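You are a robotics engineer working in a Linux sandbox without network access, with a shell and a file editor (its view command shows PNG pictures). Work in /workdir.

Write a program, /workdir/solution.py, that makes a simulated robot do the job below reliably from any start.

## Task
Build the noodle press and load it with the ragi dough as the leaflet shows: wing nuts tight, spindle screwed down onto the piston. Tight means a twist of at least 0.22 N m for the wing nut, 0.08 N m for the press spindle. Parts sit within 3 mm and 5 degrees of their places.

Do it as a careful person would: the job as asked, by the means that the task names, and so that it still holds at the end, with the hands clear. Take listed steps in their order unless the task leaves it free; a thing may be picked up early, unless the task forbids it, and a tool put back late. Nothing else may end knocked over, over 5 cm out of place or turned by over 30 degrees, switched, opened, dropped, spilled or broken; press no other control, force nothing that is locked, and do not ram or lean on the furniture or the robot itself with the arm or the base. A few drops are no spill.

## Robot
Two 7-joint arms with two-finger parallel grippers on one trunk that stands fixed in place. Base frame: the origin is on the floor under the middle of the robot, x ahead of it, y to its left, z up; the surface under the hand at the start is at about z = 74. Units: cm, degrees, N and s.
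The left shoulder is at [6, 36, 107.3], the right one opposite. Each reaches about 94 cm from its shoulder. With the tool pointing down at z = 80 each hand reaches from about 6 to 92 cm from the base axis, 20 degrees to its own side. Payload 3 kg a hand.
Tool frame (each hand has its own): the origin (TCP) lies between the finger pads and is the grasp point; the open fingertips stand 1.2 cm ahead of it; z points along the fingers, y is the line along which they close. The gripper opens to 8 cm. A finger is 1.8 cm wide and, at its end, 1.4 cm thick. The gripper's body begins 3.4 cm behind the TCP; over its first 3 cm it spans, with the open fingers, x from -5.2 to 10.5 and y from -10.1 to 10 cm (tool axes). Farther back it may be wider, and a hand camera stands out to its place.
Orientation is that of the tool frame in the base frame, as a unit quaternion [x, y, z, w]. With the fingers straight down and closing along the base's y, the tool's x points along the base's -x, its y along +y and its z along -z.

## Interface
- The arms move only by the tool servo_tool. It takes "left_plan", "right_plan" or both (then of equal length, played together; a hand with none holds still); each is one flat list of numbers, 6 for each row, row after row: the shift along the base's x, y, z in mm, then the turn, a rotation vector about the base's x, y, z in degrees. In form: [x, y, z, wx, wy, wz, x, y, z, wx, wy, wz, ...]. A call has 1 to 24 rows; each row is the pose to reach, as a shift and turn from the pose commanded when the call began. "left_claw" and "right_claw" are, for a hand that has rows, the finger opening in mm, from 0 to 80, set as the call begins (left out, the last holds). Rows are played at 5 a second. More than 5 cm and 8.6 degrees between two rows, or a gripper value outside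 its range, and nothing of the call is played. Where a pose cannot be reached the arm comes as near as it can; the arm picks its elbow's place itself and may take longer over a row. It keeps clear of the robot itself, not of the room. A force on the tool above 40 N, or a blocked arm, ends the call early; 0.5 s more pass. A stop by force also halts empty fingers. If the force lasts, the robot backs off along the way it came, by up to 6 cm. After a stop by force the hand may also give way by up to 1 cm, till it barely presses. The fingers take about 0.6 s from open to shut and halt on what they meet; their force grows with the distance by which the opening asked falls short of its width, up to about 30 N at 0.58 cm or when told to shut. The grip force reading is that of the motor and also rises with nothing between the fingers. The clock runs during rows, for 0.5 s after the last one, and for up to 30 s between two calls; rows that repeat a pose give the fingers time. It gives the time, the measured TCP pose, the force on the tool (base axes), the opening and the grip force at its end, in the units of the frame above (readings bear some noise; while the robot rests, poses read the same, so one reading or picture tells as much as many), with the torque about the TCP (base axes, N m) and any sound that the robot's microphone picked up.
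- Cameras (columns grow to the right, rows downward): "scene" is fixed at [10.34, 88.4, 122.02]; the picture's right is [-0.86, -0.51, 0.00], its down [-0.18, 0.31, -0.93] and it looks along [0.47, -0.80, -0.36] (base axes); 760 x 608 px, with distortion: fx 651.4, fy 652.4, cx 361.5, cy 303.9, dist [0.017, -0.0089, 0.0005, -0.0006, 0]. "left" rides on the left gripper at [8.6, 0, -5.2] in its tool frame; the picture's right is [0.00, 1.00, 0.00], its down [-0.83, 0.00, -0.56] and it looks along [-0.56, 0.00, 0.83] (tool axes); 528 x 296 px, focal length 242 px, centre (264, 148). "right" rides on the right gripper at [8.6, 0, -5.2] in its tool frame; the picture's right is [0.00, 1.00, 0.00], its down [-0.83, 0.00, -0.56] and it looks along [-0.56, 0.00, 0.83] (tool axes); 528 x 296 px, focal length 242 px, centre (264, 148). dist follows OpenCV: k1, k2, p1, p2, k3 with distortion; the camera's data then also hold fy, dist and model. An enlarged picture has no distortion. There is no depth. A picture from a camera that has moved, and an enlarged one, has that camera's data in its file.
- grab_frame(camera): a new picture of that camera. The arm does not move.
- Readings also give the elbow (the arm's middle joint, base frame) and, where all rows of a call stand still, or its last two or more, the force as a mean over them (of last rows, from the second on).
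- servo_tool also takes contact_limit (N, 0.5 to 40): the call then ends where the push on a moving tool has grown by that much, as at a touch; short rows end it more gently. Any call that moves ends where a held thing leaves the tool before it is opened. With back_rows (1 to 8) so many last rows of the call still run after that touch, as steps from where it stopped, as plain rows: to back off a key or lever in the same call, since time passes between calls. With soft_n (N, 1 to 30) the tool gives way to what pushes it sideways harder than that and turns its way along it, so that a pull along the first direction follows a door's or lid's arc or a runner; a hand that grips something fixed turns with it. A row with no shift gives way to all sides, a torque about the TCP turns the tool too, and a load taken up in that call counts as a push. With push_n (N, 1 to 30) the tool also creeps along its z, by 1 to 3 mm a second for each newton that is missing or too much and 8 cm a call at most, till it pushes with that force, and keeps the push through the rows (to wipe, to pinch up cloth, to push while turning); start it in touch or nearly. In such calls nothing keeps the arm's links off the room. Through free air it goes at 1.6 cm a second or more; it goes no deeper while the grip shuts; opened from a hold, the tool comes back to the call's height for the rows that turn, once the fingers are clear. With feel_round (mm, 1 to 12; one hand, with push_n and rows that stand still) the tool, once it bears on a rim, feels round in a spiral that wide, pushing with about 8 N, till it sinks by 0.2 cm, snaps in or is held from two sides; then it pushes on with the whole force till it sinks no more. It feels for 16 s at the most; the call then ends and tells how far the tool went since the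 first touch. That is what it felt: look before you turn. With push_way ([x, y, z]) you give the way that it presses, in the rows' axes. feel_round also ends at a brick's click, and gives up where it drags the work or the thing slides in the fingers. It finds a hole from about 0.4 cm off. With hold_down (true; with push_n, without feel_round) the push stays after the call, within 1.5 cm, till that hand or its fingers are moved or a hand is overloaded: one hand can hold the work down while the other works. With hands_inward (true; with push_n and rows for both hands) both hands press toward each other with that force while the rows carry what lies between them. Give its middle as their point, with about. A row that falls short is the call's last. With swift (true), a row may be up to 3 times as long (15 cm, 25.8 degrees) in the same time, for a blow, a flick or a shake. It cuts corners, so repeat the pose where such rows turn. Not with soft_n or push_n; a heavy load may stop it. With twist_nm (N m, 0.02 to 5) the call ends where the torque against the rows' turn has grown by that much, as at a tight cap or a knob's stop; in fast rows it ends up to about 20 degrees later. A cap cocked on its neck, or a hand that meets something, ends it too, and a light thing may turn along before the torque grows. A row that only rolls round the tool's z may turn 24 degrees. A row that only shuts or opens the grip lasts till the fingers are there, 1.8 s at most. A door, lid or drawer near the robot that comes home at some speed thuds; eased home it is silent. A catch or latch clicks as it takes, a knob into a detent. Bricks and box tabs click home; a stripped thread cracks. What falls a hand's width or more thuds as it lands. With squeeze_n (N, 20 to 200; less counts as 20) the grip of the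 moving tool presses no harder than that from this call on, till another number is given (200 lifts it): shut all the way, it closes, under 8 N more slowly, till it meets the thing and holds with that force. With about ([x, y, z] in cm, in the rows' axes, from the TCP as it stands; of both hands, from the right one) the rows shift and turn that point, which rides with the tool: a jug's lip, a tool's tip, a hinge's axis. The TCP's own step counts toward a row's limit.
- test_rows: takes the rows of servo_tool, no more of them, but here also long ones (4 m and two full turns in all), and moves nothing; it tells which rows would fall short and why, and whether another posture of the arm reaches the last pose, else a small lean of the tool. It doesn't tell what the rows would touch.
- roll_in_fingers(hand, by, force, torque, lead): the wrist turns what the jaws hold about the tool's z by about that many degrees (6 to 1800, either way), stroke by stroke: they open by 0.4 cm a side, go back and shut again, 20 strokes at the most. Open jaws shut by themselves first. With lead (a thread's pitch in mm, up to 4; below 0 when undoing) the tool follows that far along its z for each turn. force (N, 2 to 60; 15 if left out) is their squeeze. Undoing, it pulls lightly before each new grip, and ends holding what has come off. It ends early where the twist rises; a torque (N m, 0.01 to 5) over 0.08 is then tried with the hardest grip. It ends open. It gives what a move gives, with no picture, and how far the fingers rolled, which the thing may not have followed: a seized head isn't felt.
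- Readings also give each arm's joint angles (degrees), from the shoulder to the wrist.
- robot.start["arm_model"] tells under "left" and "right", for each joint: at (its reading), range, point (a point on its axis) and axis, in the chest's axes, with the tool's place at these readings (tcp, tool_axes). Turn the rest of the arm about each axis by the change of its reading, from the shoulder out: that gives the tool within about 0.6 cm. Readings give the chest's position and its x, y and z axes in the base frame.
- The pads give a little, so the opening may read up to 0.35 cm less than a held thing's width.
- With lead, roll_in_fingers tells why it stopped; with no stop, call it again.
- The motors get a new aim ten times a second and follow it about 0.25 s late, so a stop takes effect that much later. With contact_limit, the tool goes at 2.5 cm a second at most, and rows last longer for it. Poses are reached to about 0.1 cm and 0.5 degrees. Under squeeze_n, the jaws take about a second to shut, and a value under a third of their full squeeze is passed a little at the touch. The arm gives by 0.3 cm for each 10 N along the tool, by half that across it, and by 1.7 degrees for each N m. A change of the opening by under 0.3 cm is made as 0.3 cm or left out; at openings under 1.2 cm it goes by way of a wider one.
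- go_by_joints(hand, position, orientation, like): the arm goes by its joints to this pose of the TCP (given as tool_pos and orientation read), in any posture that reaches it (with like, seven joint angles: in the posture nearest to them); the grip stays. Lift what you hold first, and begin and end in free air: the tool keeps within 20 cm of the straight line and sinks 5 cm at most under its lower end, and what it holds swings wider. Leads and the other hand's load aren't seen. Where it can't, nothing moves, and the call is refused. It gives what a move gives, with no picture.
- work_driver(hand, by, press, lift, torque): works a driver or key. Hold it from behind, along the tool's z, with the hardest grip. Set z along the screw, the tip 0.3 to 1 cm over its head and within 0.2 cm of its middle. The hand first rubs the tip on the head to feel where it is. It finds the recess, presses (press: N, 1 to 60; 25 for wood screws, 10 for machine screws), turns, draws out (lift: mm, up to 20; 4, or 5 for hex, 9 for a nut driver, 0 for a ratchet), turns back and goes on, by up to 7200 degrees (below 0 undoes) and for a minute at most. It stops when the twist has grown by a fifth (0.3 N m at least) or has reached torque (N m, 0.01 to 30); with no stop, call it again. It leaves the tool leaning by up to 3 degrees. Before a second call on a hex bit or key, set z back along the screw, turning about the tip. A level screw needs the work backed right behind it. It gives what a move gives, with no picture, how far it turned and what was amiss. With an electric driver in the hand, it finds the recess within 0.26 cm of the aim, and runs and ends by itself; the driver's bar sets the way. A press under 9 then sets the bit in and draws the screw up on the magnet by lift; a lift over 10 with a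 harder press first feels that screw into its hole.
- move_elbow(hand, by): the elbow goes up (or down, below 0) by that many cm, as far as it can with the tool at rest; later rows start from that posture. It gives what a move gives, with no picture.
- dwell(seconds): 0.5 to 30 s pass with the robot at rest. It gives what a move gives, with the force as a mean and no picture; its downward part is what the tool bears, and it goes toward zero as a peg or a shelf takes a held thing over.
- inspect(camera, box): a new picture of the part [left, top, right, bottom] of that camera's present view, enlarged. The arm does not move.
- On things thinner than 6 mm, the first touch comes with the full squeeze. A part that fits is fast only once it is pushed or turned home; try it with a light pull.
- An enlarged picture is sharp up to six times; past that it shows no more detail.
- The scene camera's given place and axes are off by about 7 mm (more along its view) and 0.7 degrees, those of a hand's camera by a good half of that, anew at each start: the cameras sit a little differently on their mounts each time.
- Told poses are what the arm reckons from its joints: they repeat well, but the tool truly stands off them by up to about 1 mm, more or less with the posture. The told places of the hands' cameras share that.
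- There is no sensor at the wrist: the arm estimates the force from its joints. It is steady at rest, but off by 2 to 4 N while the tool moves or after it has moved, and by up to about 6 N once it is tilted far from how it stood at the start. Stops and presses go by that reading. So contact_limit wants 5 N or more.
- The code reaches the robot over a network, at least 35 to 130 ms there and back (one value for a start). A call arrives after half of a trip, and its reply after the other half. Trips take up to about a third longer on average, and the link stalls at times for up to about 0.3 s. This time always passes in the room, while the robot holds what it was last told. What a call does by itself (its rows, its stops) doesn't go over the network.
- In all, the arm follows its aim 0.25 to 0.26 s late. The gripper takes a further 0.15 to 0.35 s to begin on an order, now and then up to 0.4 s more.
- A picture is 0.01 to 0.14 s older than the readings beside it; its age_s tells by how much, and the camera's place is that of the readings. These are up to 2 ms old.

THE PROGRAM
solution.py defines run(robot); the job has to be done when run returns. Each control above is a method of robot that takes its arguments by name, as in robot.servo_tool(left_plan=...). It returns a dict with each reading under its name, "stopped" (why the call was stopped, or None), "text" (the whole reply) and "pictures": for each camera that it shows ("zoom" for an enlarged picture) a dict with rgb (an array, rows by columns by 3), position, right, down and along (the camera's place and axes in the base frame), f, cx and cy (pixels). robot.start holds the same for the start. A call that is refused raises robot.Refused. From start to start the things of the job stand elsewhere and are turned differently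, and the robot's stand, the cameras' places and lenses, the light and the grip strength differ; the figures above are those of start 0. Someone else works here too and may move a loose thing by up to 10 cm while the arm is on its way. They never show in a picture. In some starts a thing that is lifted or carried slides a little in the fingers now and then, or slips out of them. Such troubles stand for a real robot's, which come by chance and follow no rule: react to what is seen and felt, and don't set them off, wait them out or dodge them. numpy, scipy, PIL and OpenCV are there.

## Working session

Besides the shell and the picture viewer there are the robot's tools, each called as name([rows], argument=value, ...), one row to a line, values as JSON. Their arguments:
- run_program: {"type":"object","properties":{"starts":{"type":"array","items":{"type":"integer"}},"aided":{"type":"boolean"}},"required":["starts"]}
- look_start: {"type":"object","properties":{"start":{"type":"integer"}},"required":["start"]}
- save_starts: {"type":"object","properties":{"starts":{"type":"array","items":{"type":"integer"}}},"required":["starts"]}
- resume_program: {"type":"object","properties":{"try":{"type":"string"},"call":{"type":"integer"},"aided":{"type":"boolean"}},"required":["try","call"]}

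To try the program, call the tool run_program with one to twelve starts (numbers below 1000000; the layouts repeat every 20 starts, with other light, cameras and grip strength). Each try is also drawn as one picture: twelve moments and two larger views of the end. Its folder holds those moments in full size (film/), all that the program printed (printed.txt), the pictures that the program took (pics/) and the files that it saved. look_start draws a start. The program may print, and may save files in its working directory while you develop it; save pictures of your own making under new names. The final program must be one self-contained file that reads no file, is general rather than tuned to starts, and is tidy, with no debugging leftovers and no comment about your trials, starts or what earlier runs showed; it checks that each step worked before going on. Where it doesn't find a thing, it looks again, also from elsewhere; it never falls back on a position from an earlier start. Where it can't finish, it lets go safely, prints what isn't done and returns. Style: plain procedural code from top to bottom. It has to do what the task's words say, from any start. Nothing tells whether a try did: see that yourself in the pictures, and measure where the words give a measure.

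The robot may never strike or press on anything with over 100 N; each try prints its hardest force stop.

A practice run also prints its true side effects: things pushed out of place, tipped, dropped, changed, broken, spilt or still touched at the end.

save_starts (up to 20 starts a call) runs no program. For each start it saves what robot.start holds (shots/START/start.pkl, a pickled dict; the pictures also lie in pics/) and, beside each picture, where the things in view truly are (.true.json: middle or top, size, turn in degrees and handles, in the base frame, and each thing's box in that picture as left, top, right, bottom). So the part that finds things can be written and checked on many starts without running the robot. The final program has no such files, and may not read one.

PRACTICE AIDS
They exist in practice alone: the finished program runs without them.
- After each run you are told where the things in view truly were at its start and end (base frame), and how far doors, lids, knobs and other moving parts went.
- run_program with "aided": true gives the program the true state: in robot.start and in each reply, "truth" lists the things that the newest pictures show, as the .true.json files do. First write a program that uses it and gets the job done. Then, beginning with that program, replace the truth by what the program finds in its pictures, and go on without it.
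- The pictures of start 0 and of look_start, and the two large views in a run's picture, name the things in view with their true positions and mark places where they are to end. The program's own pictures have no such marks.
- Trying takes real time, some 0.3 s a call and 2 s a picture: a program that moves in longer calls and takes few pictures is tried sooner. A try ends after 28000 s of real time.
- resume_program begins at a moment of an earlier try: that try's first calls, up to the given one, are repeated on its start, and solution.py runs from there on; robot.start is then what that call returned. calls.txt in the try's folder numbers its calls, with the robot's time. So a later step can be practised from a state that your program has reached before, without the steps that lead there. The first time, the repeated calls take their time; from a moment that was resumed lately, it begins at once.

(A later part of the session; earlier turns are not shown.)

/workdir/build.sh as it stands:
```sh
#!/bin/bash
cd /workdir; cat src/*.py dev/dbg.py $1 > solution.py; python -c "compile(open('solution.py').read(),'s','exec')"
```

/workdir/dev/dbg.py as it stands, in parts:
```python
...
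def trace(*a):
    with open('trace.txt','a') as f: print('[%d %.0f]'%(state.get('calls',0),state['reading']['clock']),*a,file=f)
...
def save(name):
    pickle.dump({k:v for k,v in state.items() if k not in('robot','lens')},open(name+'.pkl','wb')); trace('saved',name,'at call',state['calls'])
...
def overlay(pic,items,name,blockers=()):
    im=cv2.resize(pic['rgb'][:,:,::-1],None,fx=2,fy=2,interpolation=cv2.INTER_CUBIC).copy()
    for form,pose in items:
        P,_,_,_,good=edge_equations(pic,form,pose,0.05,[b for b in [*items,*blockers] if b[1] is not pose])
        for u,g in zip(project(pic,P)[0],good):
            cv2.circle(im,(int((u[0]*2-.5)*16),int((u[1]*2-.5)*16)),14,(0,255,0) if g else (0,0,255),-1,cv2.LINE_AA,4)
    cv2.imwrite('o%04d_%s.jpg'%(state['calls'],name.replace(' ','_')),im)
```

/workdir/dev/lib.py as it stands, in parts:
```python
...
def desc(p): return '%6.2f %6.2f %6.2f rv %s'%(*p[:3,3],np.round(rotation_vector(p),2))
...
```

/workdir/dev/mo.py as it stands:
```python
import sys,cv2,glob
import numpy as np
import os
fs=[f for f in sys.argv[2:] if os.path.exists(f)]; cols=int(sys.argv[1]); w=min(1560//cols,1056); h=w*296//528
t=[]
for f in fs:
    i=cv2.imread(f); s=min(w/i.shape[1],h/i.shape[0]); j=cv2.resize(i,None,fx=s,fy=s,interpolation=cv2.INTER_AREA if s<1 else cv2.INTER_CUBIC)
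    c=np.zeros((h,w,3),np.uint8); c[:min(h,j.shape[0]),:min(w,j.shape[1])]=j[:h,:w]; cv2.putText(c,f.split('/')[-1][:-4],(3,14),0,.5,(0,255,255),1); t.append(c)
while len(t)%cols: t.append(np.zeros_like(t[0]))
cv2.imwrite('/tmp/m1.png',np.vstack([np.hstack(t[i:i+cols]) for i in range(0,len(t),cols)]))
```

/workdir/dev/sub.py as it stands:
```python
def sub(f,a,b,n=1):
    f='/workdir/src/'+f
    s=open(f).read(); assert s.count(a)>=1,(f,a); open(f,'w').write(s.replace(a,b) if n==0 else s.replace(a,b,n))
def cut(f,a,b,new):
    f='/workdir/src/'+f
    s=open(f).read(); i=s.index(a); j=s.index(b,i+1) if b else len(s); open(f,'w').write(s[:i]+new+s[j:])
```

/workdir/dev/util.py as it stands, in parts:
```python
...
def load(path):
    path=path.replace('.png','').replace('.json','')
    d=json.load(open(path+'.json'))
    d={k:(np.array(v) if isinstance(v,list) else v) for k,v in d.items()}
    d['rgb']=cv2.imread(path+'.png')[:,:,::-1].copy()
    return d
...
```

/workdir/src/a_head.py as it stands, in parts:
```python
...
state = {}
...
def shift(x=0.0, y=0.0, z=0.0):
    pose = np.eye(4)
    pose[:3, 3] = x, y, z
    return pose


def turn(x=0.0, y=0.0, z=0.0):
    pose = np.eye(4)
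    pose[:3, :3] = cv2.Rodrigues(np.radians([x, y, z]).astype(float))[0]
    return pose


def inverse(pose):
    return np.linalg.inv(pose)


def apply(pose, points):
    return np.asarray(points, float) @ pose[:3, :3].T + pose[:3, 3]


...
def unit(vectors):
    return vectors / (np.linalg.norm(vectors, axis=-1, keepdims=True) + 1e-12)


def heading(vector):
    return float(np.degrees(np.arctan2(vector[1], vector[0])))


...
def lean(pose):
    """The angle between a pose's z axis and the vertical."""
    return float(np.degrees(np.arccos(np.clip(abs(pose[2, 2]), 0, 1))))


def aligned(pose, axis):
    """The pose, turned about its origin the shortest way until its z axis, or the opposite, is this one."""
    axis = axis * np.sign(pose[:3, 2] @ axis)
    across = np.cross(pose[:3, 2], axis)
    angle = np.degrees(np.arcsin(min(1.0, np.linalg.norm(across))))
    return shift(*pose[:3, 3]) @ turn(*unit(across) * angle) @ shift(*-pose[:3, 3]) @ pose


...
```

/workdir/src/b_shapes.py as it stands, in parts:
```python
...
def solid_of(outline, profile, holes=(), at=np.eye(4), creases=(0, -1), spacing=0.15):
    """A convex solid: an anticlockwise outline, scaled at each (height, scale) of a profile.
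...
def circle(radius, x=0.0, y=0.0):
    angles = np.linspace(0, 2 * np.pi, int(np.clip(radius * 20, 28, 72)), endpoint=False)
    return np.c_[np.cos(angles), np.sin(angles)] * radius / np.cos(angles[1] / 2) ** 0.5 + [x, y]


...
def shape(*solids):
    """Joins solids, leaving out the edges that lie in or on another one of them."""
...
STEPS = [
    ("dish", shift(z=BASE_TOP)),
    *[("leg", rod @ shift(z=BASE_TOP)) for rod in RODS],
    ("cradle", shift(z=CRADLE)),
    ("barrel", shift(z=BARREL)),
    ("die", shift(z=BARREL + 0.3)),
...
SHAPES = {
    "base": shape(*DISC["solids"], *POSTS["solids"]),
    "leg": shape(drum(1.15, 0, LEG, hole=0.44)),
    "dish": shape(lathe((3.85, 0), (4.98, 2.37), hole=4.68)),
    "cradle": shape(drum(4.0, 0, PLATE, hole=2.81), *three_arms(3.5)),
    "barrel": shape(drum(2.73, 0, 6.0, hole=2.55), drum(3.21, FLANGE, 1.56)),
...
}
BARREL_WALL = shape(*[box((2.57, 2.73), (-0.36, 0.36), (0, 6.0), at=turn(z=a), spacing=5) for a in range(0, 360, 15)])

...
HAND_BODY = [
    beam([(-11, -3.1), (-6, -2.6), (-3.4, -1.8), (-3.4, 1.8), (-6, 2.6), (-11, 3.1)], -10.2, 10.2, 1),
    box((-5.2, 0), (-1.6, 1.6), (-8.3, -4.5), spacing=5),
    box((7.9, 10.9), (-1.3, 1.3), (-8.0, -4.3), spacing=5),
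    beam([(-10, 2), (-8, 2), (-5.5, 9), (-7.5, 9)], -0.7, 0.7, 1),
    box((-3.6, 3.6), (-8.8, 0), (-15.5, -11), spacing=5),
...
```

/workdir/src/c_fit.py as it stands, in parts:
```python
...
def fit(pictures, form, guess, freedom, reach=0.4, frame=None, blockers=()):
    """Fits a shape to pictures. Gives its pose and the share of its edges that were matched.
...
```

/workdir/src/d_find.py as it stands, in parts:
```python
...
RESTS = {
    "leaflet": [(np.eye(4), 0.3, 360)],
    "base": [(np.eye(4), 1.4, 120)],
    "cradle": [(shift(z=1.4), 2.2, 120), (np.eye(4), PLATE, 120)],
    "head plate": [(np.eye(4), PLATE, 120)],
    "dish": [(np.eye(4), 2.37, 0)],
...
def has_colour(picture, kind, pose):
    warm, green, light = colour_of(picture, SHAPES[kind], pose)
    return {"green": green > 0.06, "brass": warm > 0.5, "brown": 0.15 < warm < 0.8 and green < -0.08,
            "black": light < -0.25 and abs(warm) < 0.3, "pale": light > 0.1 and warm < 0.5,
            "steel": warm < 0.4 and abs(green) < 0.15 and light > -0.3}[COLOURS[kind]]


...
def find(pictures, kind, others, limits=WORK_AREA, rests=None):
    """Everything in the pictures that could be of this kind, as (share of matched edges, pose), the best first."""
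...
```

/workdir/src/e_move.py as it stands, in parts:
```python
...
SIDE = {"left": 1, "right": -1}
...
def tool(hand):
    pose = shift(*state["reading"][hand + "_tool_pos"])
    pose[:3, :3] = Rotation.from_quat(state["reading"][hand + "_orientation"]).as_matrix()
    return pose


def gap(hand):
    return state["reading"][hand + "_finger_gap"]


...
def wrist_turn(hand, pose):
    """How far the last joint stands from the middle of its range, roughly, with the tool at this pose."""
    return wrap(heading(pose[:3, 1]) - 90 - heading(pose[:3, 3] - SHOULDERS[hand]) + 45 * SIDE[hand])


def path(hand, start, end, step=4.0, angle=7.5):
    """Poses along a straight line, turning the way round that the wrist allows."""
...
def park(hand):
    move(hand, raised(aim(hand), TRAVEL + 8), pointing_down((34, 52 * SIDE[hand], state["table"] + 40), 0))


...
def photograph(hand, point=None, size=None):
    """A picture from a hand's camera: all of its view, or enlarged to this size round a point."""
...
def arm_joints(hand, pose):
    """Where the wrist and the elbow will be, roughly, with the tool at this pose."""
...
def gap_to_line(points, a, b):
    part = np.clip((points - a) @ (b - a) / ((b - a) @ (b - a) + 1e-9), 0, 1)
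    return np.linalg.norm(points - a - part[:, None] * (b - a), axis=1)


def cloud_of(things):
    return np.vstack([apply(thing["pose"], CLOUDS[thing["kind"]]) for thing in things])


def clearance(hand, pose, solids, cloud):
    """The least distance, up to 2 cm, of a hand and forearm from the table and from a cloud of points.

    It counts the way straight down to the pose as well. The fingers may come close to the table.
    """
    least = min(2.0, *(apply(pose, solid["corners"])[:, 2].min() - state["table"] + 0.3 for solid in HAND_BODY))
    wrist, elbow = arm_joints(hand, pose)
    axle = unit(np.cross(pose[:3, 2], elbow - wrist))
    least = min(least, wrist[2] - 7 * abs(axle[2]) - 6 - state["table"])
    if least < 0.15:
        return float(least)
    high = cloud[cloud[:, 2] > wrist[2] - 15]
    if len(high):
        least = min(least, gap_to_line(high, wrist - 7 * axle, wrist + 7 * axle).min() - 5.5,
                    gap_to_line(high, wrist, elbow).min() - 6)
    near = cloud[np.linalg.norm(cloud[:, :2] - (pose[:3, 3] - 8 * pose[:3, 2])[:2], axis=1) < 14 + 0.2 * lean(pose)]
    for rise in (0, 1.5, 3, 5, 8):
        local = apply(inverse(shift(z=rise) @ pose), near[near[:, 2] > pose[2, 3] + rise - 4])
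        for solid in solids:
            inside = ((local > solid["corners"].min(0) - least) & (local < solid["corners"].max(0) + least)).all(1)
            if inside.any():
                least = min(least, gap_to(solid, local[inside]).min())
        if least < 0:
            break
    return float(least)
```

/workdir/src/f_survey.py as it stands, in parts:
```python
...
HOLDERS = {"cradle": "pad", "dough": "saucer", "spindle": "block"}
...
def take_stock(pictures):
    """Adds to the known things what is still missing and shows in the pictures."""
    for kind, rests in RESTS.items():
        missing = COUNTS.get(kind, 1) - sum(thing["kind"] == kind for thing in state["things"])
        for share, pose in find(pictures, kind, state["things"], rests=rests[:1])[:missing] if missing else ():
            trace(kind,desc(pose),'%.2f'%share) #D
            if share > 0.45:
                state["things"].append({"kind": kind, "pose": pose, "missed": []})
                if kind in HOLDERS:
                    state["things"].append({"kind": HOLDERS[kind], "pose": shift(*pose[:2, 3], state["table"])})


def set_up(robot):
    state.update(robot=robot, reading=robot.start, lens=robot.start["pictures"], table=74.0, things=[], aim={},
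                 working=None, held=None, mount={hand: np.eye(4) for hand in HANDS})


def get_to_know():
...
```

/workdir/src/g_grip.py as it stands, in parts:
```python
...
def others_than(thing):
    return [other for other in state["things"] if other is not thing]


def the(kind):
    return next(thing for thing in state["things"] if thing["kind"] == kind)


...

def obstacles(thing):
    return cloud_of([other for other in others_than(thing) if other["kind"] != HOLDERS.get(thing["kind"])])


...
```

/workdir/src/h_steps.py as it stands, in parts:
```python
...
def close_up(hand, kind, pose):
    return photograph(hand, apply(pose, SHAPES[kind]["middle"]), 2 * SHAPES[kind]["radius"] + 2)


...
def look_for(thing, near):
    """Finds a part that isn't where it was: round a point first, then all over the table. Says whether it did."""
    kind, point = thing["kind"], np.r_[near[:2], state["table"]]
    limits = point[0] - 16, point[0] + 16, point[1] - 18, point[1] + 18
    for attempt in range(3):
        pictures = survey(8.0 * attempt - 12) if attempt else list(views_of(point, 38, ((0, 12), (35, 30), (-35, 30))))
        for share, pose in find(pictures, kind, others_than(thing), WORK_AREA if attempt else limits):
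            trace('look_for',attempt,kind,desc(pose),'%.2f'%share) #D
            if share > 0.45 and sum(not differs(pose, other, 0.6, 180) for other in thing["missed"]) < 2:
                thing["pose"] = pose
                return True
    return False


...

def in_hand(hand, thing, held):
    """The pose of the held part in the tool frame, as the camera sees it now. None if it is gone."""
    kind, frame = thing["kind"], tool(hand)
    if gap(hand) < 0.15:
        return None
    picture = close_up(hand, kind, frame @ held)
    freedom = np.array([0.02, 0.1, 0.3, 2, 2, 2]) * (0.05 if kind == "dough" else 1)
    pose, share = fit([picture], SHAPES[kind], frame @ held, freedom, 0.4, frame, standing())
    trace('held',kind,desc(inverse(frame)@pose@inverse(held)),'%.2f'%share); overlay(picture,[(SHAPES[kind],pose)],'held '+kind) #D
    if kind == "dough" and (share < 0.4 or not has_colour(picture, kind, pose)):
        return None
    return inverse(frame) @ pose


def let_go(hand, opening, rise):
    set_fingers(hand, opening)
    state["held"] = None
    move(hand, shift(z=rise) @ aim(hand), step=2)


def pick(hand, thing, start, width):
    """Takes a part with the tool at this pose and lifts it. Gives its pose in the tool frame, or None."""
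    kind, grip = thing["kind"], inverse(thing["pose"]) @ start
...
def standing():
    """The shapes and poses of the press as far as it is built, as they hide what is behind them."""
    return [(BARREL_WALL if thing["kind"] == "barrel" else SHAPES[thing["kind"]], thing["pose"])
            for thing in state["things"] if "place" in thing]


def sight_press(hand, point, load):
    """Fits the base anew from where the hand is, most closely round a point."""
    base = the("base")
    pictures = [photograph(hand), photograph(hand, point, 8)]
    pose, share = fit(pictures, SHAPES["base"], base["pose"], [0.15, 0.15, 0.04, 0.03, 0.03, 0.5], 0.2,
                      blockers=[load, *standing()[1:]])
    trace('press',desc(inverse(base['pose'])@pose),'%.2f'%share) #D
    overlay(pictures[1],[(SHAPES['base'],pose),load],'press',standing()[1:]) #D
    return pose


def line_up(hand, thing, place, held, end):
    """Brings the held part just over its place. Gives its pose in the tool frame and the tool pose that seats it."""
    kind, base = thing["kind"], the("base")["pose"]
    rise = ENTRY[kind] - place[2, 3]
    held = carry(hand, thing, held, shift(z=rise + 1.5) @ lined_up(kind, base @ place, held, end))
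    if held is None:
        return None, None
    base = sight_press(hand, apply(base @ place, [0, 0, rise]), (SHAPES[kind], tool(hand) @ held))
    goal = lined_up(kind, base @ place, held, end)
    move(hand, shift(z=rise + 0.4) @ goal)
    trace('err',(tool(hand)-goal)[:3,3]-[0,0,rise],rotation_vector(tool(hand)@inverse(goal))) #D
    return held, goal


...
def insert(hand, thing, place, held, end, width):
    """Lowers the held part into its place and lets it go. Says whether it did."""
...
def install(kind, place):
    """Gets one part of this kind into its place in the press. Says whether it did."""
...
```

resume_program(try="023_start4", call=580)

```text
start 4: the program crashed; ended at 901 s after 1 calls; force stops 6, the hardest at 49 N; side effects: press nut0 is still touched; press head is still touched; picture: runs/024_start4/film.png
truly, at the start (base frame, cm): press base middle [48.0, 25.0, 82.0], turned -90.0 degrees; steel noodle dish middle [31.1, 40.6, 75.2], turned 25.0 degrees; barrel cradle middle [54.7, 43.6, 75.8], turned -84.0 degrees; head plate middle [58.4, 61.8, 75.0], turned -173.0 degrees; press barrel middle [58.3, -0.7, 77.0], turned -36.0 degrees; noodle die middle [29.7, -4.9, 74.6], turned -76.0 degrees; ragi dough middle [31.7, 6.5, 75.9], turned -91.0 degrees; brass piston middle [32.2, 24.2, 75.6], turned 50.0 degrees; black press leg middle [51.3, -17.0, 76.7], turned -45.0 degrees; steel press sleeve middle [48.3, 3.3, 77.1], turned -16.0 degrees; black press leg middle [43.2, -2.1, 76.7], turned 57.0 degrees; steel press sleeve middle [40.5, 8.4, 77.1], turned -57.0 degrees; black press leg middle [55.9, -12.5, 76.7], turned -178.0 degrees; steel press sleeve middle [37.3, -16.4, 77.1], turned 48.0 degrees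; wing nut middle [52.1, 10.9, 74.9], turned -21.0 degrees; wing nut middle [49.1, -4.7, 74.9], turned -67.0 degrees
truly, at the end (base frame, cm): press base middle [49.5, 23.9, 82.0], turned -76.0 degrees; steel noodle dish middle [49.6, 23.8, 77.0], turned 8.0 degrees; barrel cradle middle [48.3, 25.2, 81.7], turned 45.0 degrees; head plate middle [49.0, 22.3, 89.3], turned 164.0 degrees; press barrel middle [49.5, 24.0, 83.9], turned 12.0 degrees; brass piston middle [49.5, 24.1, 86.1], turned 86.0 degrees; black press leg middle [56.1, 25.6, 78.5], turned 43.0 degrees; steel press sleeve middle [44.7, 28.7, 85.2], turned 14.0 degrees; steel press sleeve middle [47.7, 17.4, 85.2], turned -12.0 degrees; black press leg middle [44.8, 28.8, 78.5], turned -131.0 degrees; steel press sleeve middle [56.1, 25.6, 85.2], turned 102.0 degrees; wing nut middle [57.8, 0.1, 77.5], turned 18.0 degrees; wing nut middle [49.1, -4.7, 74.9], turned -67.0 degrees; wing nut middle [46.9, 10.9, 74.7], turned 76.0 degrees; press spindle middle [41.4, 53.3, 79.0], turned -79.0 degrees; steel saucer middle [31.7, 6.5, 74.5], turned -91.0 degrees
Traceback (most recent call last):
  File "solution.py", line 1483, in run
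    p=tool('right'); trace(p,r['right_joint angles'],r['right_elbow'],arm_joints('right',p))
                             ~^^^^^^^^^^^^^^^^^^^^^^
KeyError: 'right_joint angles'
```

```bash
cd /workdir && cat > dev/t12.py <<'E'
exec(open('/workdir/dev/lib.py').read())
state.update(pickle.load(open('runs/023_start4/s14.pkl','rb')))
for t in state['things']: print(t['kind'],desc(t['pose']))
for hand,p,rv in (('right',(57.16,0.59,76.03),(-49.26,36.7,97.42)),('left',(33.44,-9.69,75.86),(33.64,42.52,-70.45)),('left',(35.41,-9.27,75.87),(14.84,55.03,-27.51))):
    pose=shift(*p)@turn(*rv)@np.diag([-1.,1,-1,1])
    w,e=arm_joints(hand,pose); axle=unit(np.cross(pose[:3,2],e-w))
    print(pose[:3,:3].T,'back',pose[:3,3]-20.7*pose[:3,2],'wrist',w,'elbow',e,'axle',axle,w[2]-7*abs(axle[2])-6-74,[round(apply(pose, solid["corners"])[:, 2].min()-74,2) for solid in HAND_BODY],wrist_turn(hand,pose))
E
python dev/t12.py; cat runs/024_start4/trace.txt; python - <<'E'
import pickle
s=pickle.load(open('/workdir/shots/4/start.pkl','rb')); print(s['arm_model']['right'])
E
```

```text
base  47.87  25.00  74.11 rv [ 0.    0.03 -0.15]
leaflet  69.37  20.43  74.03 rv [-0.01  0.75 -2.42]
cradle  47.88  25.00  81.35 rv [ 0.    0.03 -0.15]
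pad  52.90  43.45  74.00 rv [0. 0. 0.]
head plate  47.88  25.00  88.35 rv [ 0.    0.03 -0.15]
dish  47.87  25.00  75.85 rv [ 0.    0.03 -0.15]
spindle  41.34  53.26  74.89 rv [-0.   -0.02 99.11]
block  41.34  53.26  74.00 rv [0. 0. 0.]
barrel  47.88  25.00  81.00 rv [ 0.    0.03 -0.15]
dough  47.88  25.00  81.55 rv [ 0.    0.03 -0.15]
saucer  31.50   6.47  74.00 rv [0. 0. 0.]
piston  47.88  25.00  84.60 rv [ 0.    0.03 -0.15]
die  47.88  25.00  81.30 rv [ 0.    0.03 -0.15]
leg  44.46  19.12  75.85 rv [  -0.03    0.02 -120.15]
leg  44.49  30.89  75.85 rv [  0.04   0.02 119.85]
leg  54.67  24.98  75.84 rv [ 0.    0.03 -0.15]
sleeve  44.49  30.89  82.15 rv [  0.04   0.02 119.85]
sleeve  44.46  19.12  82.15 rv [  -0.03    0.02 -120.15]
sleeve  54.68  24.98  82.14 rv [ 0.    0.03 -0.15]
wing nut  44.50  30.89  89.15 rv [  0.04   0.02 119.85]
wing nut  54.68  24.98  89.14 rv [ 0.    0.03 -0.15]
wing nut  52.33  11.88  74.83 rv [ 88.7  -17.03 -14.68]
[[ 0.165 -0.571  0.804]
 [-0.96  -0.281 -0.003]
 [ 0.227 -0.771 -0.595]] back [52.456 16.556 88.337] wrist [47.648 11.22  93.422] elbow [ 26.205 -11.927 116.33 ] axle [-0.806  0.193 -0.559] 9.507542137074722 [np.float64(2.57), np.float64(0.52), np.float64(10.93), np.float64(8.39), np.float64(5.68), np.float64(5.15), np.float64(4.95)] 25.721795512083474
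[[-0.16   0.615  0.772]
 [ 0.97   0.244  0.007]
 [-0.184  0.75  -0.635]] back [ 37.251 -25.217  89.008] wrist [ 34.29  -20.297  95.677] elbow [ 19.678   8.377 118.216] axle [0.924 0.353 0.149] 14.630835851592863 [np.float64(2.56), np.float64(0.69), np.float64(10.68), np.float64(8.48), np.float64(6.01), np.float64(5.4), np.float64(5.37)] 28.112277071546174
[[-0.48   0.276  0.833]
 [ 0.501  0.866  0.001]
 [-0.721  0.418 -0.554]] back [ 50.327 -17.913  87.328] wrist [ 47.705 -13.21   94.289] elbow [ 26.793  12.188 115.663] axle [ 0.626  0.735 -0.261] 12.463437646930387 [np.float64(2.24), np.float64(0.03), np.float64(10.83), np.float64(7.96), np.float64(4.95), np.float64(4.63), np.float64(4.21)] 71.95486919526098
{'at': [19.04, -4.94, 5.1, 130.44, 0.55, 54.5, 23.81], 'range': [[-164.0, 164.0], [-99.0, 99.0], [-164.0, 164.0], [6.0, 174.0], [-164.0, 164.0], [-33.0, 179.0], [-209.0, 119.0]], 'point': [[6.0, -36.0, 0.0], [6.0, -36.0, 0.0], [3.43, -36.89, 31.48], [10.93, -33.52, 32.19], [43.88, -18.9, 16.59], [43.88, -18.9, 16.59], [51.93, -15.35, 5.89]], 'axis': [[0.0, 0.0, 1.0], [-0.3262, 0.9453, 0.0], [-0.0813, -0.0281, 0.9963], [-0.4086, 0.9127, -0.0076], [0.7447, 0.3285, -0.581], [-0.4035, 0.915, 0.0002], [-0.0005, 0.0, -1.0]], 'slides': [False, False, False, False, False, False, False], 'tcp': [51.92, -15.35, -4.11], 'tool_axes': [[-1.0, 0.0001, 0.0005], [0.0001, 1.0, 0.0], [-0.0005, 0.0, -1.0]]}cat: runs/024_start4/trace.txt: No such file or directory
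```

View /workdir/runs/024_start4/sc.jpg

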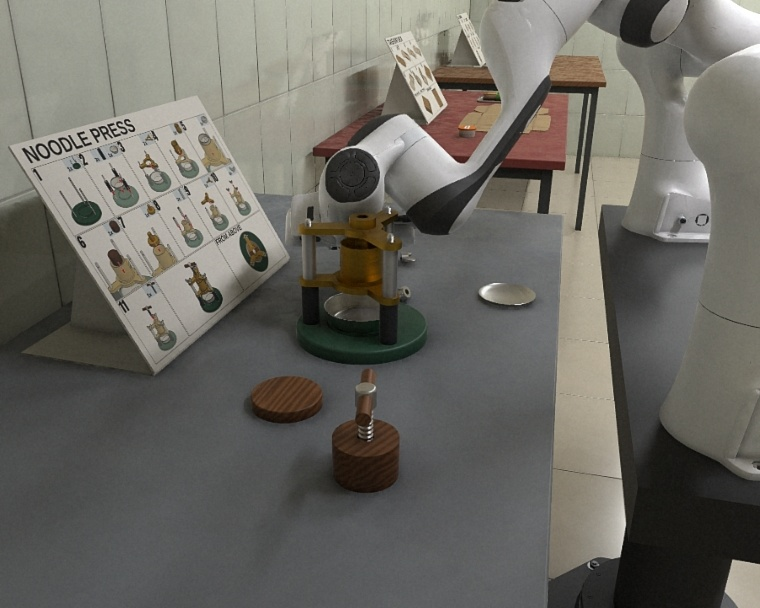

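```bash
cd /workdir && ls shots/4 shots/4/pics 2>/dev/null | head; python - <<'E'
import json,glob
f=glob.glob('/workdir/shots/4/**/*scene*.true.json',recursive=True)[0]
d=json.load(open(f)); 
for t in (d if isinstance(d,list) else d.get('things',d))[:30]: print(t)
E
```

```text
shots/4:
pics
start.pkl

shots/4/pics:
000_left.json
000_left.png
000_left.true.json
000_right.json
000_right.png
{'name': 'press base', 'centre': [48.0, 25.0, 82.0], 'size': [17.6, 17.6, 15.9], 'yaw': -90.0, 'tilt': 0, 'foot_top_z': [74.0, 89.9], 'box': [303, 211, 438, 370]}
{'name': 'steel noodle dish', 'centre': [31.1, 40.6, 75.2], 'size': [10.0, 9.8, 2.4], 'yaw': 25.0, 'tilt': 0, 'foot_top_z': [74.0, 76.4], 'box': [441, 376, 536, 438]}
{'name': 'barrel cradle', 'centre': [54.7, 43.6, 75.8], 'size': [14.4, 12.8, 0.8], 'yaw': -84.0, 'tilt': 0, 'foot_top_z': [75.4, 76.2], 'box': [215, 359, 338, 432]}
{'name': 'head plate', 'centre': [58.4, 61.8, 75.0], 'size': [14.4, 12.8, 2.0], 'yaw': -173.0, 'tilt': 0, 'foot_top_z': [74.0, 76.0], 'box': [57, 451, 222, 554]}
{'name': 'press barrel', 'centre': [58.3, -0.7, 77.0], 'size': [6.5, 6.2, 6.0], 'yaw': -36.0, 'tilt': 0, 'foot_top_z': [74.0, 80.0], 'box': [329, 226, 367, 271]}
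{'name': 'noodle die', 'centre': [29.7, -4.9, 74.6], 'size': [4.7, 4.6, 1.2], 'yaw': -76.0, 'tilt': 0, 'foot_top_z': [74.0, 75.2], 'box': [510, 261, 540, 278]}
{'name': 'ragi dough', 'centre': [31.7, 6.5, 75.9], 'size': [3.9, 3.9, 3.1], 'yaw': -91.0, 'tilt': 0, 'foot_top_z': [74.4, 77.5], 'box': [494, 272, 521, 300]}
{'name': 'brass piston', 'centre': [32.2, 24.2, 75.6], 'size': [4.7, 4.7, 3.2], 'yaw': 50.0, 'tilt': 0, 'foot_top_z': [74.0, 77.2], 'box': [472, 325, 510, 358]}
{'name': 'black press leg', 'centre': [51.3, -17.0, 76.7], 'size': [2.3, 2.2, 5.5], 'yaw': -45.0, 'tilt': 0, 'foot_top_z': [74.0, 79.5], 'box': [403, 208, 416, 241]}
{'name': 'steel press sleeve', 'centre': [48.3, 3.3, 77.1], 'size': [1.8, 1.7, 6.2], 'yaw': -16.0, 'tilt': 0, 'foot_top_z': [74.0, 80.2], 'box': [396, 241, 404, 282]}
{'name': 'black press leg', 'centre': [43.2, -2.1, 76.7], 'size': [2.3, 2.2, 5.5], 'yaw': 57.0, 'tilt': 0, 'foot_top_z': [74.0, 79.5], 'box': [433, 237, 448, 274]}
{'name': 'steel press sleeve', 'centre': [40.5, 8.4, 77.1], 'size': [1.8, 1.7, 6.2], 'yaw': -57.0, 'tilt': 0, 'foot_top_z': [74.0, 80.2], 'box': [440, 256, 454, 299]}
{'name': 'black press leg', 'centre': [55.9, -12.5, 76.7], 'size': [2.3, 2.2, 5.5], 'yaw': -178.0, 'tilt': 0, 'foot_top_z': [74.0, 79.5], 'box': [372, 213, 385, 247]}
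{'name': 'steel press sleeve', 'centre': [37.3, -16.4, 77.1], 'size': [1.8, 1.7, 6.2], 'yaw': 48.0, 'tilt': 0, 'foot_top_z': [74.0, 80.2], 'box': [480, 211, 493, 248]}
{'name': 'wing nut', 'centre': [52.1, 10.9, 74.9], 'size': [4.1, 1.7, 2.1], 'yaw': -21.0, 'tilt': 90, 'foot_top_z': [74.0, 75.7], 'box': [357, 285, 382, 298]}
{'name': 'wing nut', 'centre': [49.1, -4.7, 74.9], 'size': [4.1, 1.7, 2.1], 'yaw': -67.0, 'tilt': 90, 'foot_top_z': [74.0, 75.7], 'box': [409, 253, 416, 263]}
```

```bash
cd /workdir && python - <<'E'
import sys; sys.path.insert(0,'dev')
from sub import *
cut('h_steps.py','def in_hand(','def let_go(','''def in_hand(hand, thing, held):
    """The pose of the held part in the tool frame, as the camera sees it now. None if it is gone."""
    kind, frame = thing["kind"], tool(hand)
    if gap(hand) < 0.15:
        return None
    picture = close_up(hand, kind, frame @ held)
    freedom = np.array([0.02, 0.1, 0.2, 2, 2, 2]) * (0.1 if kind == "dough" else 1)
    pose, share = fit([picture], SHAPES[kind], frame @ held, freedom, 0.4, frame, standing())
    if share < 0.8:
        downhill = unit(-frame[2, :3] * [1, 0, 1])
        for slide in (0.2, 0.4, 0.6, 0.9, 1.3):
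            start = frame @ shift(*downhill * slide) @ held
            other = fit([picture], SHAPES[kind], start, freedom * [2, 1, 1, 2, 2, 2], 0.4, frame, standing())
            if other[1] > share + 0.05:
                pose, share = other
    trace('held',kind,desc(inverse(frame)@pose@inverse(held)),'%.2f'%share,'gap',gap(hand),true_error(kind,pose,frame)); overlay(picture,[(SHAPES[kind],pose)],'held '+kind) #D
    if kind == "dough" and (share < 0.4 or not has_colour(picture, kind, pose)):
        return None
    return inverse(frame) @ pose


''')
cut('h_steps.py','def sight_press(','def line_up(','''def sight_press(hand, point, load):
    """Fits the base anew from where the hand is, most closely round a point. Gives its pose."""
    known = the("base")["pose"]
    pictures = [photograph(hand), photograph(hand, point, 8)]
    pose, share = fit(pictures, SHAPES["base"], known, [0.15, 0.15, 0.04, 0.03, 0.03, 0.5], 0.25,
                      blockers=[load, *standing()[1:]])
    trace('press',desc(inverse(known)@pose),'%.2f'%share) #D
    overlay(pictures[1],[(SHAPES['base'],pose),load],'press',standing()[1:]) #D
    level = shift(*pose[:2, 3], known[2, 3]) @ turn(z=heading(pose[:3, 0]))
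    for thing in state["things"]:
        if "place" in thing:
            thing["pose"] = level @ thing["place"]
    return pose


''')
cut('e_move.py','    wrist, elbow = arm_joints(hand, pose)\n    axle','    near = cloud[np','''    wrist, elbow = arm_joints(hand, pose)
    bulge = wrist - 8.5 * SIDE[hand] * unit(np.cross(pose[:3, 2], elbow - wrist))
    least = min(least, min(wrist[2], bulge[2]) - 7 - state["table"])
    if least < 0.15:
        return float(least)
    high = cloud[cloud[:, 2] > min(wrist[2], bulge[2]) - 12]
    head = pose[:3, 3] - 24 * pose[:3, 2]
    for ends in ((wrist, bulge), (wrist, head), (wrist, elbow), (bulge, elbow)) if len(high) else ():
        least = min(least, gap_to_line(high, *ends).min() - 5.5 - lean(pose) / 15)
''')
sub('f_survey.py','''    for kind, rests in RESTS.items():''','''    for kind, rests in RESTS.items():''')
E
cat >> dev/dbg.py <<'E'
NAMES={'press base':'base','steel noodle dish':'dish','barrel cradle':'cradle','head plate':'head plate','press barrel':'barrel','noodle die':'die','ragi dough':'dough','brass piston':'piston','black press leg':'leg','steel press sleeve':'sleeve','wing nut':'wing nut','press spindle':'spindle'}
_command2=command
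def command(name,**k):
    r=_command2(name,**k)
    if r.get('truth'): state['truth']=r['truth']
    return r
def true_error(kind,pose,frame):
    if 'truth' not in state: return ''
    mid=apply(pose,SHAPES[kind]['middle'])
    ts=[t for t in state['truth'] if NAMES.get(t.get('name'))==kind]
    if not ts: return 'no truth'
    t=min(ts,key=lambda t:np.linalg.norm(t['centre']-mid))
    return 'TRUE err %s in tool %s tilt %s/%.1f'%((t['centre']-mid)@frame[:3,:3],apply(inverse(frame),t['centre']),t.get('tilt'),lean(pose))
E
cat > dev/x4.py <<'E'
def run(robot):
    set_up(robot)
    get_to_know(); save('known')
    for i,(kind,place) in enumerate(STEPS):
        trace('=====',i,kind)
        if not install(kind,place): trace('FAILED'); print('FAILED',i,kind); return
        save('s%02d'%i)
    park(state['working']); print('done')
E
./build.sh dev/x4.py
```

```text
(no output)
```

run_program(starts=[4,7], aided=true)

```text
start 4: the program crashed; ended at 356 s after 233 calls; force stops 0; side effects: none; picture: runs/025_start4/film.png
truly, at the start (base frame, cm): press base middle [48.0, 25.0, 82.0], turned -90.0 degrees; steel noodle dish middle [31.1, 40.6, 75.2], turned 25.0 degrees; barrel cradle middle [54.7, 43.6, 75.8], turned -84.0 degrees; head plate middle [58.4, 61.8, 75.0], turned -173.0 degrees; press barrel middle [58.3, -0.7, 77.0], turned -36.0 degrees; noodle die middle [29.7, -4.9, 74.6], turned -76.0 degrees; ragi dough middle [31.7, 6.5, 75.9], turned -91.0 degrees; brass piston middle [32.2, 24.2, 75.6], turned 50.0 degrees; black press leg middle [51.3, -17.0, 76.7], turned -45.0 degrees; steel press sleeve middle [48.3, 3.3, 77.1], turned -16.0 degrees; black press leg middle [43.2, -2.1, 76.7], turned 57.0 degrees;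 steel press sleeve middle [40.5, 8.4, 77.1], turned -57.0 degrees; black press leg middle [55.9, -12.5, 76.7], turned -178.0 degrees; steel press sleeve middle [37.3, -16.4, 77.1], turned 48.0 degrees; wing nut middle [52.1, 10.9, 74.9], turned -21.0 degrees; wing nut middle [49.1, -4.7, 74.9], turned -67.0 degrees
truly, at the end (base frame, cm): press base middle [48.0, 25.0, 82.0], turned -90.0 degrees; steel noodle dish middle [47.9, 25.0, 77.0], turned -8.0 degrees; barrel cradle middle [47.1, 26.5, 81.7], turned 30.0 degrees; head plate middle [58.4, 61.8, 75.0], turned -173.0 degrees; press barrel middle [48.0, 24.9, 83.9], turned -3.0 degrees; ragi dough middle [31.6, 6.4, 75.9], turned -91.0 degrees; brass piston middle [32.2, 24.2, 75.6], turned 50.0 degrees; black press leg middle [54.8, 25.0, 78.5], turned -50.0 degrees; steel press sleeve middle [48.3, 3.3, 77.1], turned -16.0 degrees; black press leg middle [44.6, 19.1, 78.5], turned 77.0 degrees; steel press sleeve middle [40.5, 8.4, 77.1], turned -57.0 degrees; black press leg middle [44.6, 31.0, 78.5], turned -134.0 degrees; steel press sleeve middle [37.3, -16.4, 77.1], turned 48.0 degrees; wing nut middle [52.1, 10.9, 74.9], turned -21.0 degrees; wing nut middle [49.1, -4.7, 74.9], turned -67.0 degrees; wing nut middle [36.7, -3.6, 74.9], turned 59.0 degrees
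Traceback (most recent call last):
  File "solution.py", line 1509, in run
    if not install(kind,place): trace('FAILED'); print('FAILED',i,kind); return
           ~~~~~~~^^^^^^^^^^^^
  File "solution.py", line 1455, in install
    if state["held"] or not look_for(thing, thing["pose"][:3, 3]):
                            ~~~~~~~~^^^^^^^^^^^^^^^^^^^^^^^^^^^^^
  File "solution.py", line 1116, in look_for
    pictures = survey(8.0 * attempt - 12) if attempt else list(views_of(point, 38, ((0, 12), (35, 30), (-35, 30))))
               ~~~~~~^^^^^^^^^^^^^^^^^^^^
  File "solution.py", line 888, in survey
    travel(hand, pose, opening=8)
    ~~~~~~^^^^^^^^^^^^^^^^^^^^^^^
  File "solution.py", line 782, in travel
    height = safe_height(aim(hand), target, load)
  File "solution.py", line 774, in safe_height
    return max(9.5, *(cloud[near, 2] - state["table"])) + hang + 2
           ~~~^^^^^^^^^^^^^^^^^^^^^^^^^^^^^^^^^^^^^^^^^
TypeError: 'float' object is not iterable

start 7: the program crashed; ended at 370 s after 248 calls; force stops 0; side effects: none; picture: runs/025_start7/film.png
truly, at the start (base frame, cm): press base middle [65.6, 15.7, 82.0], turned -91.0 degrees; steel noodle dish middle [47.3, 29.6, 75.2], turned 160.0 degrees; barrel cradle middle [72.5, 33.6, 75.8], turned -89.0 degrees; head plate middle [80.0, 53.3, 75.0], turned -100.0 degrees; press barrel middle [72.1, -12.6, 77.0], turned -139.0 degrees; noodle die middle [52.1, -22.8, 74.6], turned 100.0 degrees; ragi dough middle [49.8, -2.7, 75.9], turned -77.0 degrees; brass piston middle [69.8, -0.5, 75.6], turned -20.0 degrees; black press leg middle [43.2, 6.9, 76.7], turned -44.0 degrees; steel press sleeve middle [79.3, 13.8, 77.1], turned 37.0 degrees; black press leg middle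 [61.8, -24.6, 76.7], turned -165.0 degrees; steel press sleeve middle [78.9, -21.9, 77.1], turned -62.0 degrees; black press leg middle [61.6, -3.4, 76.7], turned 56.0 degrees; steel press sleeve middle [79.7, 3.2, 77.1], turned -42.0 degrees; wing nut middle [51.7, 18.8, 74.9], turned 47.0 degrees; wing nut middle [58.8, -10.2, 74.9], turned 175.0 degrees
truly, at the end (base frame, cm): press base middle [65.6, 15.7, 82.0], turned -91.0 degrees; steel noodle dish middle [65.6, 15.6, 77.0], turned 160.0 degrees; barrel cradle middle [67.3, 15.7, 81.7], turned -90.0 degrees; head plate middle [80.0, 53.3, 75.0], turned -100.0 degrees; press barrel middle [65.7, 15.7, 83.9], turned -66.0 degrees; noodle die middle [65.6, 15.6, 81.8], turned 139.0 degrees; ragi dough middle [49.8, -2.7, 75.9], turned -77.0 degrees; brass piston middle [69.8, -0.5, 75.6], turned -20.0 degrees; black press leg middle [72.4, 15.6, 78.5], turned -14.0 degrees; steel press sleeve middle [79.3, 13.8, 77.1], turned 37.0 degrees; black press leg middle [62.1, 9.8, 78.5], turned -136.0 degrees; steel press sleeve middle [78.9, -21.9, 77.1], turned -62.0 degrees; black press leg middle [62.3, 21.7, 78.5], turned 78.0 degrees; steel press sleeve middle [79.7, 3.2, 77.1], turned -42.0 degrees; wing nut middle [51.7, 18.8, 74.9], turned 47.0 degrees; wing nut middle [58.8, -10.2, 74.9], turned 175.0 degrees
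Traceback (most recent call last):
  File "solution.py", line 1509, in run
    if not install(kind,place): trace('FAILED'); print('FAILED',i,kind); return
           ~~~~~~~^^^^^^^^^^^^
  File "solution.py", line 1455, in install
    if state["held"] or not look_for(thing, thing["pose"][:3, 3]):
                            ~~~~~~~~^^^^^^^^^^^^^^^^^^^^^^^^^^^^^
  File "solution.py", line 1116, in look_for
    pictures = survey(8.0 * attempt - 12) if attempt else list(views_of(point, 38, ((0, 12), (35, 30), (-35, 30))))
               ~~~~~~^^^^^^^^^^^^^^^^^^^^
  File "solution.py", line 888, in survey
    travel(hand, pose, opening=8)
    ~~~~~~^^^^^^^^^^^^^^^^^^^^^^^
  File "solution.py", line 782, in travel
    height = safe_height(aim(hand), target, load)
  File "solution.py", line 774, in safe_height
    return max(9.5, *(cloud[near, 2] - state["table"])) + hang + 2
           ~~~^^^^^^^^^^^^^^^^^^^^^^^^^^^^^^^^^^^^^^^^^
TypeError: 'float' object is not iterable
```

```bash
cd /workdir; grep -E "held|=====|stuck|wiggle|look_for|>" runs/025_start4/trace.txt | cut -c1-170; sed -n '/===== 7/,$p' runs/025_start7/trace.txt | cut -c1-190;  python dev/mo.py 4 runs/025_start4/o*dough*.jpg runs/025_start7/o*dough*.jpg
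```

```text
[58 86] ===== 0 dish
[65 124] held dish   0.00   0.04   0.07 rv [0.15 0.27 1.93] 0.90 gap 0.38 TRUE err [-0.05  0.08 -0.04] in tool [ 0.07 -3.81  2.9 ] tilt 0/0.6
[67 125] held dish   0.00   0.01   0.02 rv [-0.09 -0.02  0.44] 0.87 gap 0.38 TRUE err [-0.09  0.05 -0.05] in tool [ 0.06 -3.82  2.92] tilt 0/0.7
[69 129] held dish  -0.00  -0.00  -0.02 rv [-0.05 -0.17 -0.58] 0.82 gap 0.38 TRUE err [-0.03  0.01  0.  ] in tool [ 0.06 -3.87  2.95] tilt 0/0.1
[77 138] ===== 1 leg
[84 148] held leg   0.00  -0.03   0.01 rv [-0.01  0.22 -0.09] 1.00 gap 2.15 TRUE err [-0.02 -0.   -0.06] in tool [-0.05 -0.05  2.24] tilt 0/0.3
[86 149] held leg   0.00   0.05  -0.04 rv [ 0.06  0.07 -0.02] 1.00 gap 2.15 TRUE err [ 0.   -0.07 -0.05] in tool [-0.03 -0.07  2.21] tilt 0/0.3
[88 153] held leg  -0.01  -0.04  -0.01 rv [-0.16 -0.19  0.19] 1.00 gap 2.15 TRUE err [-0.05 -0.    0.1 ] in tool [-0.1  -0.04  2.35] tilt 0/0.3
[97 165] ===== 2 leg
[104 174] held leg   0.01  -0.08  -0.01 rv [ 0.04  0.22 -0.2 ] 1.00 gap 2.23 TRUE err [ 0.01  0.01 -0.07] in tool [ 0.04 -0.05  2.19] tilt 0/0.2
[106 176] held leg   0.01   0.02   0.01 rv [-0.03  0.04 -0.06] 1.00 gap 2.23 TRUE err [ 0.07  0.05 -0.05] in tool [0.11 0.01 2.22] tilt 0/0.3
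[108 180] held leg   0.01  -0.02   0.02 rv [-0.    0.27 -0.11] 0.94 gap 2.23 TRUE err [0.   0.08 0.01] in tool [0.06 0.01 2.29] tilt 0/0.4
[116 191] ===== 3 leg
[124 204] held leg  -0.00  -0.05  -0.05 rv [ 0.46  0.27 -0.04] 1.00 gap 2.26 TRUE err [ 0.08  0.03 -0.07] in tool [-0.01 -0.02  2.08] tilt 0/0.5
[126 205] held leg  -0.00   0.01   0.05 rv [-0.05  0.23 -0.29] 0.99 gap 2.26 TRUE err [ 0.05  0.   -0.02] in tool [-0.04 -0.03  2.19] tilt 0/0.6
[128 208] held leg   0.00   0.01   0.00 rv [-0.19 -0.05 -0.1 ] 0.95 gap 2.26 TRUE err [ 0.03 -0.   -0.09] in tool [-0.07 -0.02  2.12] tilt 1/0.5
[136 219] ===== 4 cradle
[145 235] held cradle   0.02   0.08  -0.05 rv [ 0.25  0.05 -2.6 ] 0.97 gap 1.22 TRUE err [0.12 0.04 0.04] in tool [ 1.29 -2.16  0.85] tilt 0/0.3
[147 236] held cradle   0.01   0.03   0.01 rv [-0.25 -0.15 -0.15] 0.98 gap 1.22 TRUE err [ 0.11  0.01 -0.01] in tool [ 1.29 -2.16  0.83] tilt 0/0.3
[149 242] held cradle   0.03  -0.07   0.01 rv [0.15 0.22 0.16] 0.96 gap 1.22 TRUE err [0.06 0.06 0.01] in tool [ 1.27 -2.17  0.84] tilt 0/0.4
[154 247] stuck -1.17 p [48.92 28.21 90.07] rv [  0.11   0.11 -17.25] F [1.0, -0.5, 8.4] Tz 0.08 gap 1.22 36.7
[155 250] wiggle 0.06 0.00 p [48.93 28.21 90.07] rv [  0.     0.11 -17.25] F [-1.1, -1.0, 6.6] Tz 0.09 gap 1.22 36.6
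[156 254] wiggle 0.12 -0.19 p [48.95 28.22 89.88] rv [  0.     0.23 -17.38] F [1.4, -1.0, -1.9] Tz -0.01 gap 1.22 37.4
[161 260] ===== 5 barrel
[169 273] held barrel   0.01  -0.04  -0.01 rv [-0.05 -0.21  0.07] 0.92 gap 5.48 TRUE err [-0.05  0.01  0.03] in tool [-0.1  -0.01  2.56] tilt 0/0.2
[171 275] held barrel   0.00  -0.01  -0.01 rv [ 0.01 -0.2   0.08] 0.90 gap 5.48 TRUE err [-0.1   0.06  0.03] in tool [-0.15  0.02  2.55] tilt 0/0.4
[173 278] held barrel   0.01  -0.03   0.03 rv [-0.09  0.41  0.21] 0.83 gap 5.48 TRUE err [-0.07  0.05 -0.05] in tool [-0.1  -0.01  2.5 ] tilt 1/0.5
[181 287] ===== 6 die
[188 296] held die   0.01  -0.07  -0.04 rv [ 0.06 -0.17  0.06] 0.93 gap 4.55 TRUE err [0.05 0.11 0.02] in tool [-0.02  0.06  0.91] tilt 0/0.2
[190 297] held die  -0.00   0.02  -0.03 rv [-0.1   0.27 -0.05] 0.91 gap 4.55 TRUE err [-0.05  0.05  0.03] in tool [-0.11  0.02  0.9 ] tilt 0/0.1
[192 300] held die   0.01  -0.03   0.03 rv [ 0.01 -0.03  0.26] 0.83 gap 4.55 TRUE err [ 0.09  0.1  -0.05] in tool [0.03 0.04 0.85] tilt 0/0.3
[200 308] ===== 7 dough
[211 328] STOP stopped in row 3 (left hand): the held thing left the tool; the commanded pose is now the measured o
[212 328] held dough  -0.00  -0.00   0.17 rv [ 0.14 -0.27  0.  ] 0.52 gap 3.36 TRUE err [-0.02  0.02 -0.04] in tool [-0.03  0.01  1.25] tilt 0/0.3
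[214 329] held dough  -0.00  -0.00  -0.03 rv [ 0.04 -0.06 -0.  ] 0.31 gap 3.36 TRUE err [-0.03 -0.   -0.05] in tool [-0.03 -0.02  1.21] tilt 0/0.5
[217 331] ===== 7 dough
[219 335] sight dough   0.11  -0.11  -0.08 rv [-0.02  0.01  0.77] 0.97
[221 336] sight dough   0.01  -0.00  -0.08 rv [-0.03  0.03  0.77] 0.98
[226 343] gripped p [49.74 -2.68 77.16] rv [ -0.12  -0.12 -43.79] F [0.5, 1.7, -0.4] Tz 0.17 gap 3.42 2.0
[227 343] held dough  -0.00  -0.00   0.13 rv [ 0.05 -0.61  0.  ] 0.49 gap 3.42 TRUE err [-0.02 -0.05  0.03] in tool [ 0.02 -0.04  1.26] tilt 0/0.6
[229 344] held dough  -0.00  -0.00  -0.02 rv [ 0.   -0.05  0.  ] 0.35 gap 3.42 TRUE err [-0.08 -0.06 -0.03] in tool [-0.05 -0.05  1.18] tilt 0/0.7
```

View /tmp/m1.png

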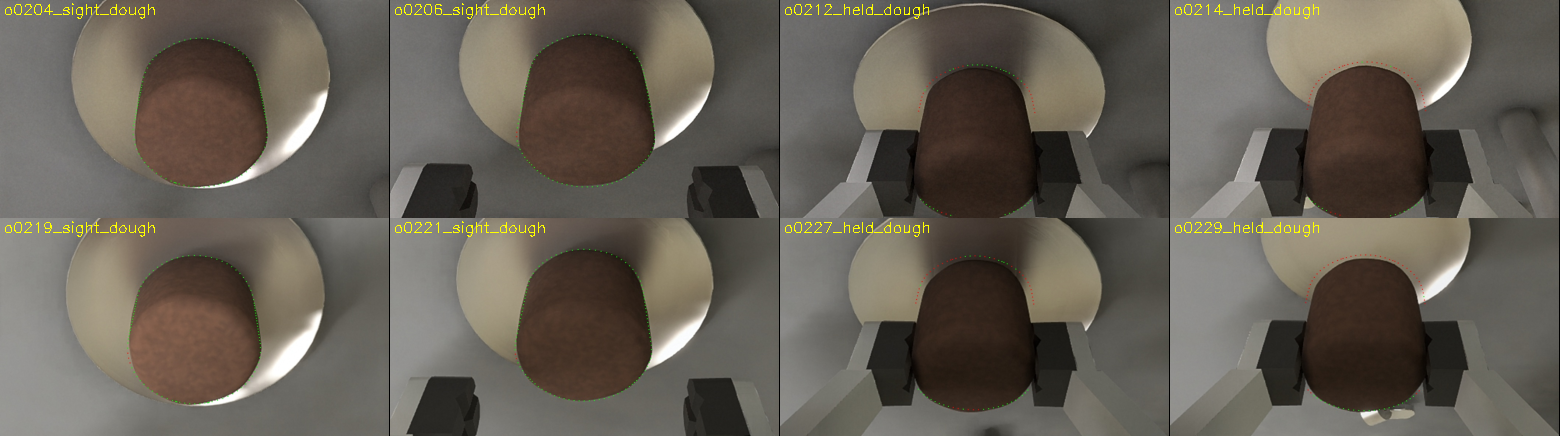

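```bash
cd /workdir && python - <<'E'
import sys; sys.path.insert(0,'dev')
from sub import *
sub('e_move.py','return max(9.5, *(cloud[near, 2] - state["table"])) + hang + 2','return (cloud[near, 2] - state["table"]).max(initial=9.5) + hang + 2')
sub('b_shapes.py','BARREL_WALL = ','PINCHED_DOUGH = shape(solid_of(circle(1.92) * [1, 0.89], [(0, 0.89), (0.3, 1), (2.77, 1), (3.1, 0.86)], creases=()))\nBARREL_WALL = ')
cut('h_steps.py','def in_hand(','def let_go(','''def in_hand(hand, thing, held):
    """The pose of the held part in the tool frame, as the camera sees it now. None if it is gone."""
    kind, frame = thing["kind"], tool(hand)
    if gap(hand) < 0.15:
        return None
    picture = close_up(hand, kind, frame @ held)
    form, freedom = SHAPES[kind], np.array([0.02, 0.1, 0.2, 2, 2, 2])
    if kind == "dough":
        form, freedom = PINCHED_DOUGH, freedom * [1, 0.3, 1, 0.1, 0.1, 0.1]
        held = shift(*held[:3, 3]) @ aligned(turn(x=180), held[:3, 2])
    pose, share = fit([picture], form, frame @ held, freedom, 0.4, frame, standing())
    if share < 0.8:
        downhill = unit(-frame[2, :3] * [1, 0, 1])
        for slide in (0.2, 0.4, 0.6, 0.9, 1.3):
            start = frame @ shift(*downhill * slide) @ held
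            other = fit([picture], form, start, freedom * [2, 1, 1, 2, 2, 2], 0.4, frame, standing())
            if other[1] > share + 0.05:
                pose, share = other
    trace('held',kind,desc(inverse(frame)@pose@inverse(held)),'%.2f'%share,'gap',gap(hand),true_error(kind,pose,frame)); overlay(picture,[(form,pose)],'held '+kind) #D
    if kind == "dough" and share < 0.5 and not has_colour(picture, kind, pose):
        return None
    return inverse(frame) @ pose


''')
sub('g_grip.py','''def obstacles(thing):
    return cloud_of([other for other in others_than(thing) if other["kind"] != HOLDERS.get(thing["kind"])])''','''def obstacles(thing):
    return cloud_of(apart_from(thing))''')
sub('g_grip.py','''def the(kind):''','''def apart_from(thing):
    """The other things, leaving out what this one rests on."""
    return [other for other in others_than(thing) if other["kind"] != HOLDERS.get(thing["kind"])]


def the(kind):''')
sub('h_steps.py','find(pictures, kind, others_than(thing), WORK','find(pictures, kind, apart_from(thing), WORK')
E
./build.sh dev/x4.py
```

```text
(no output)
```

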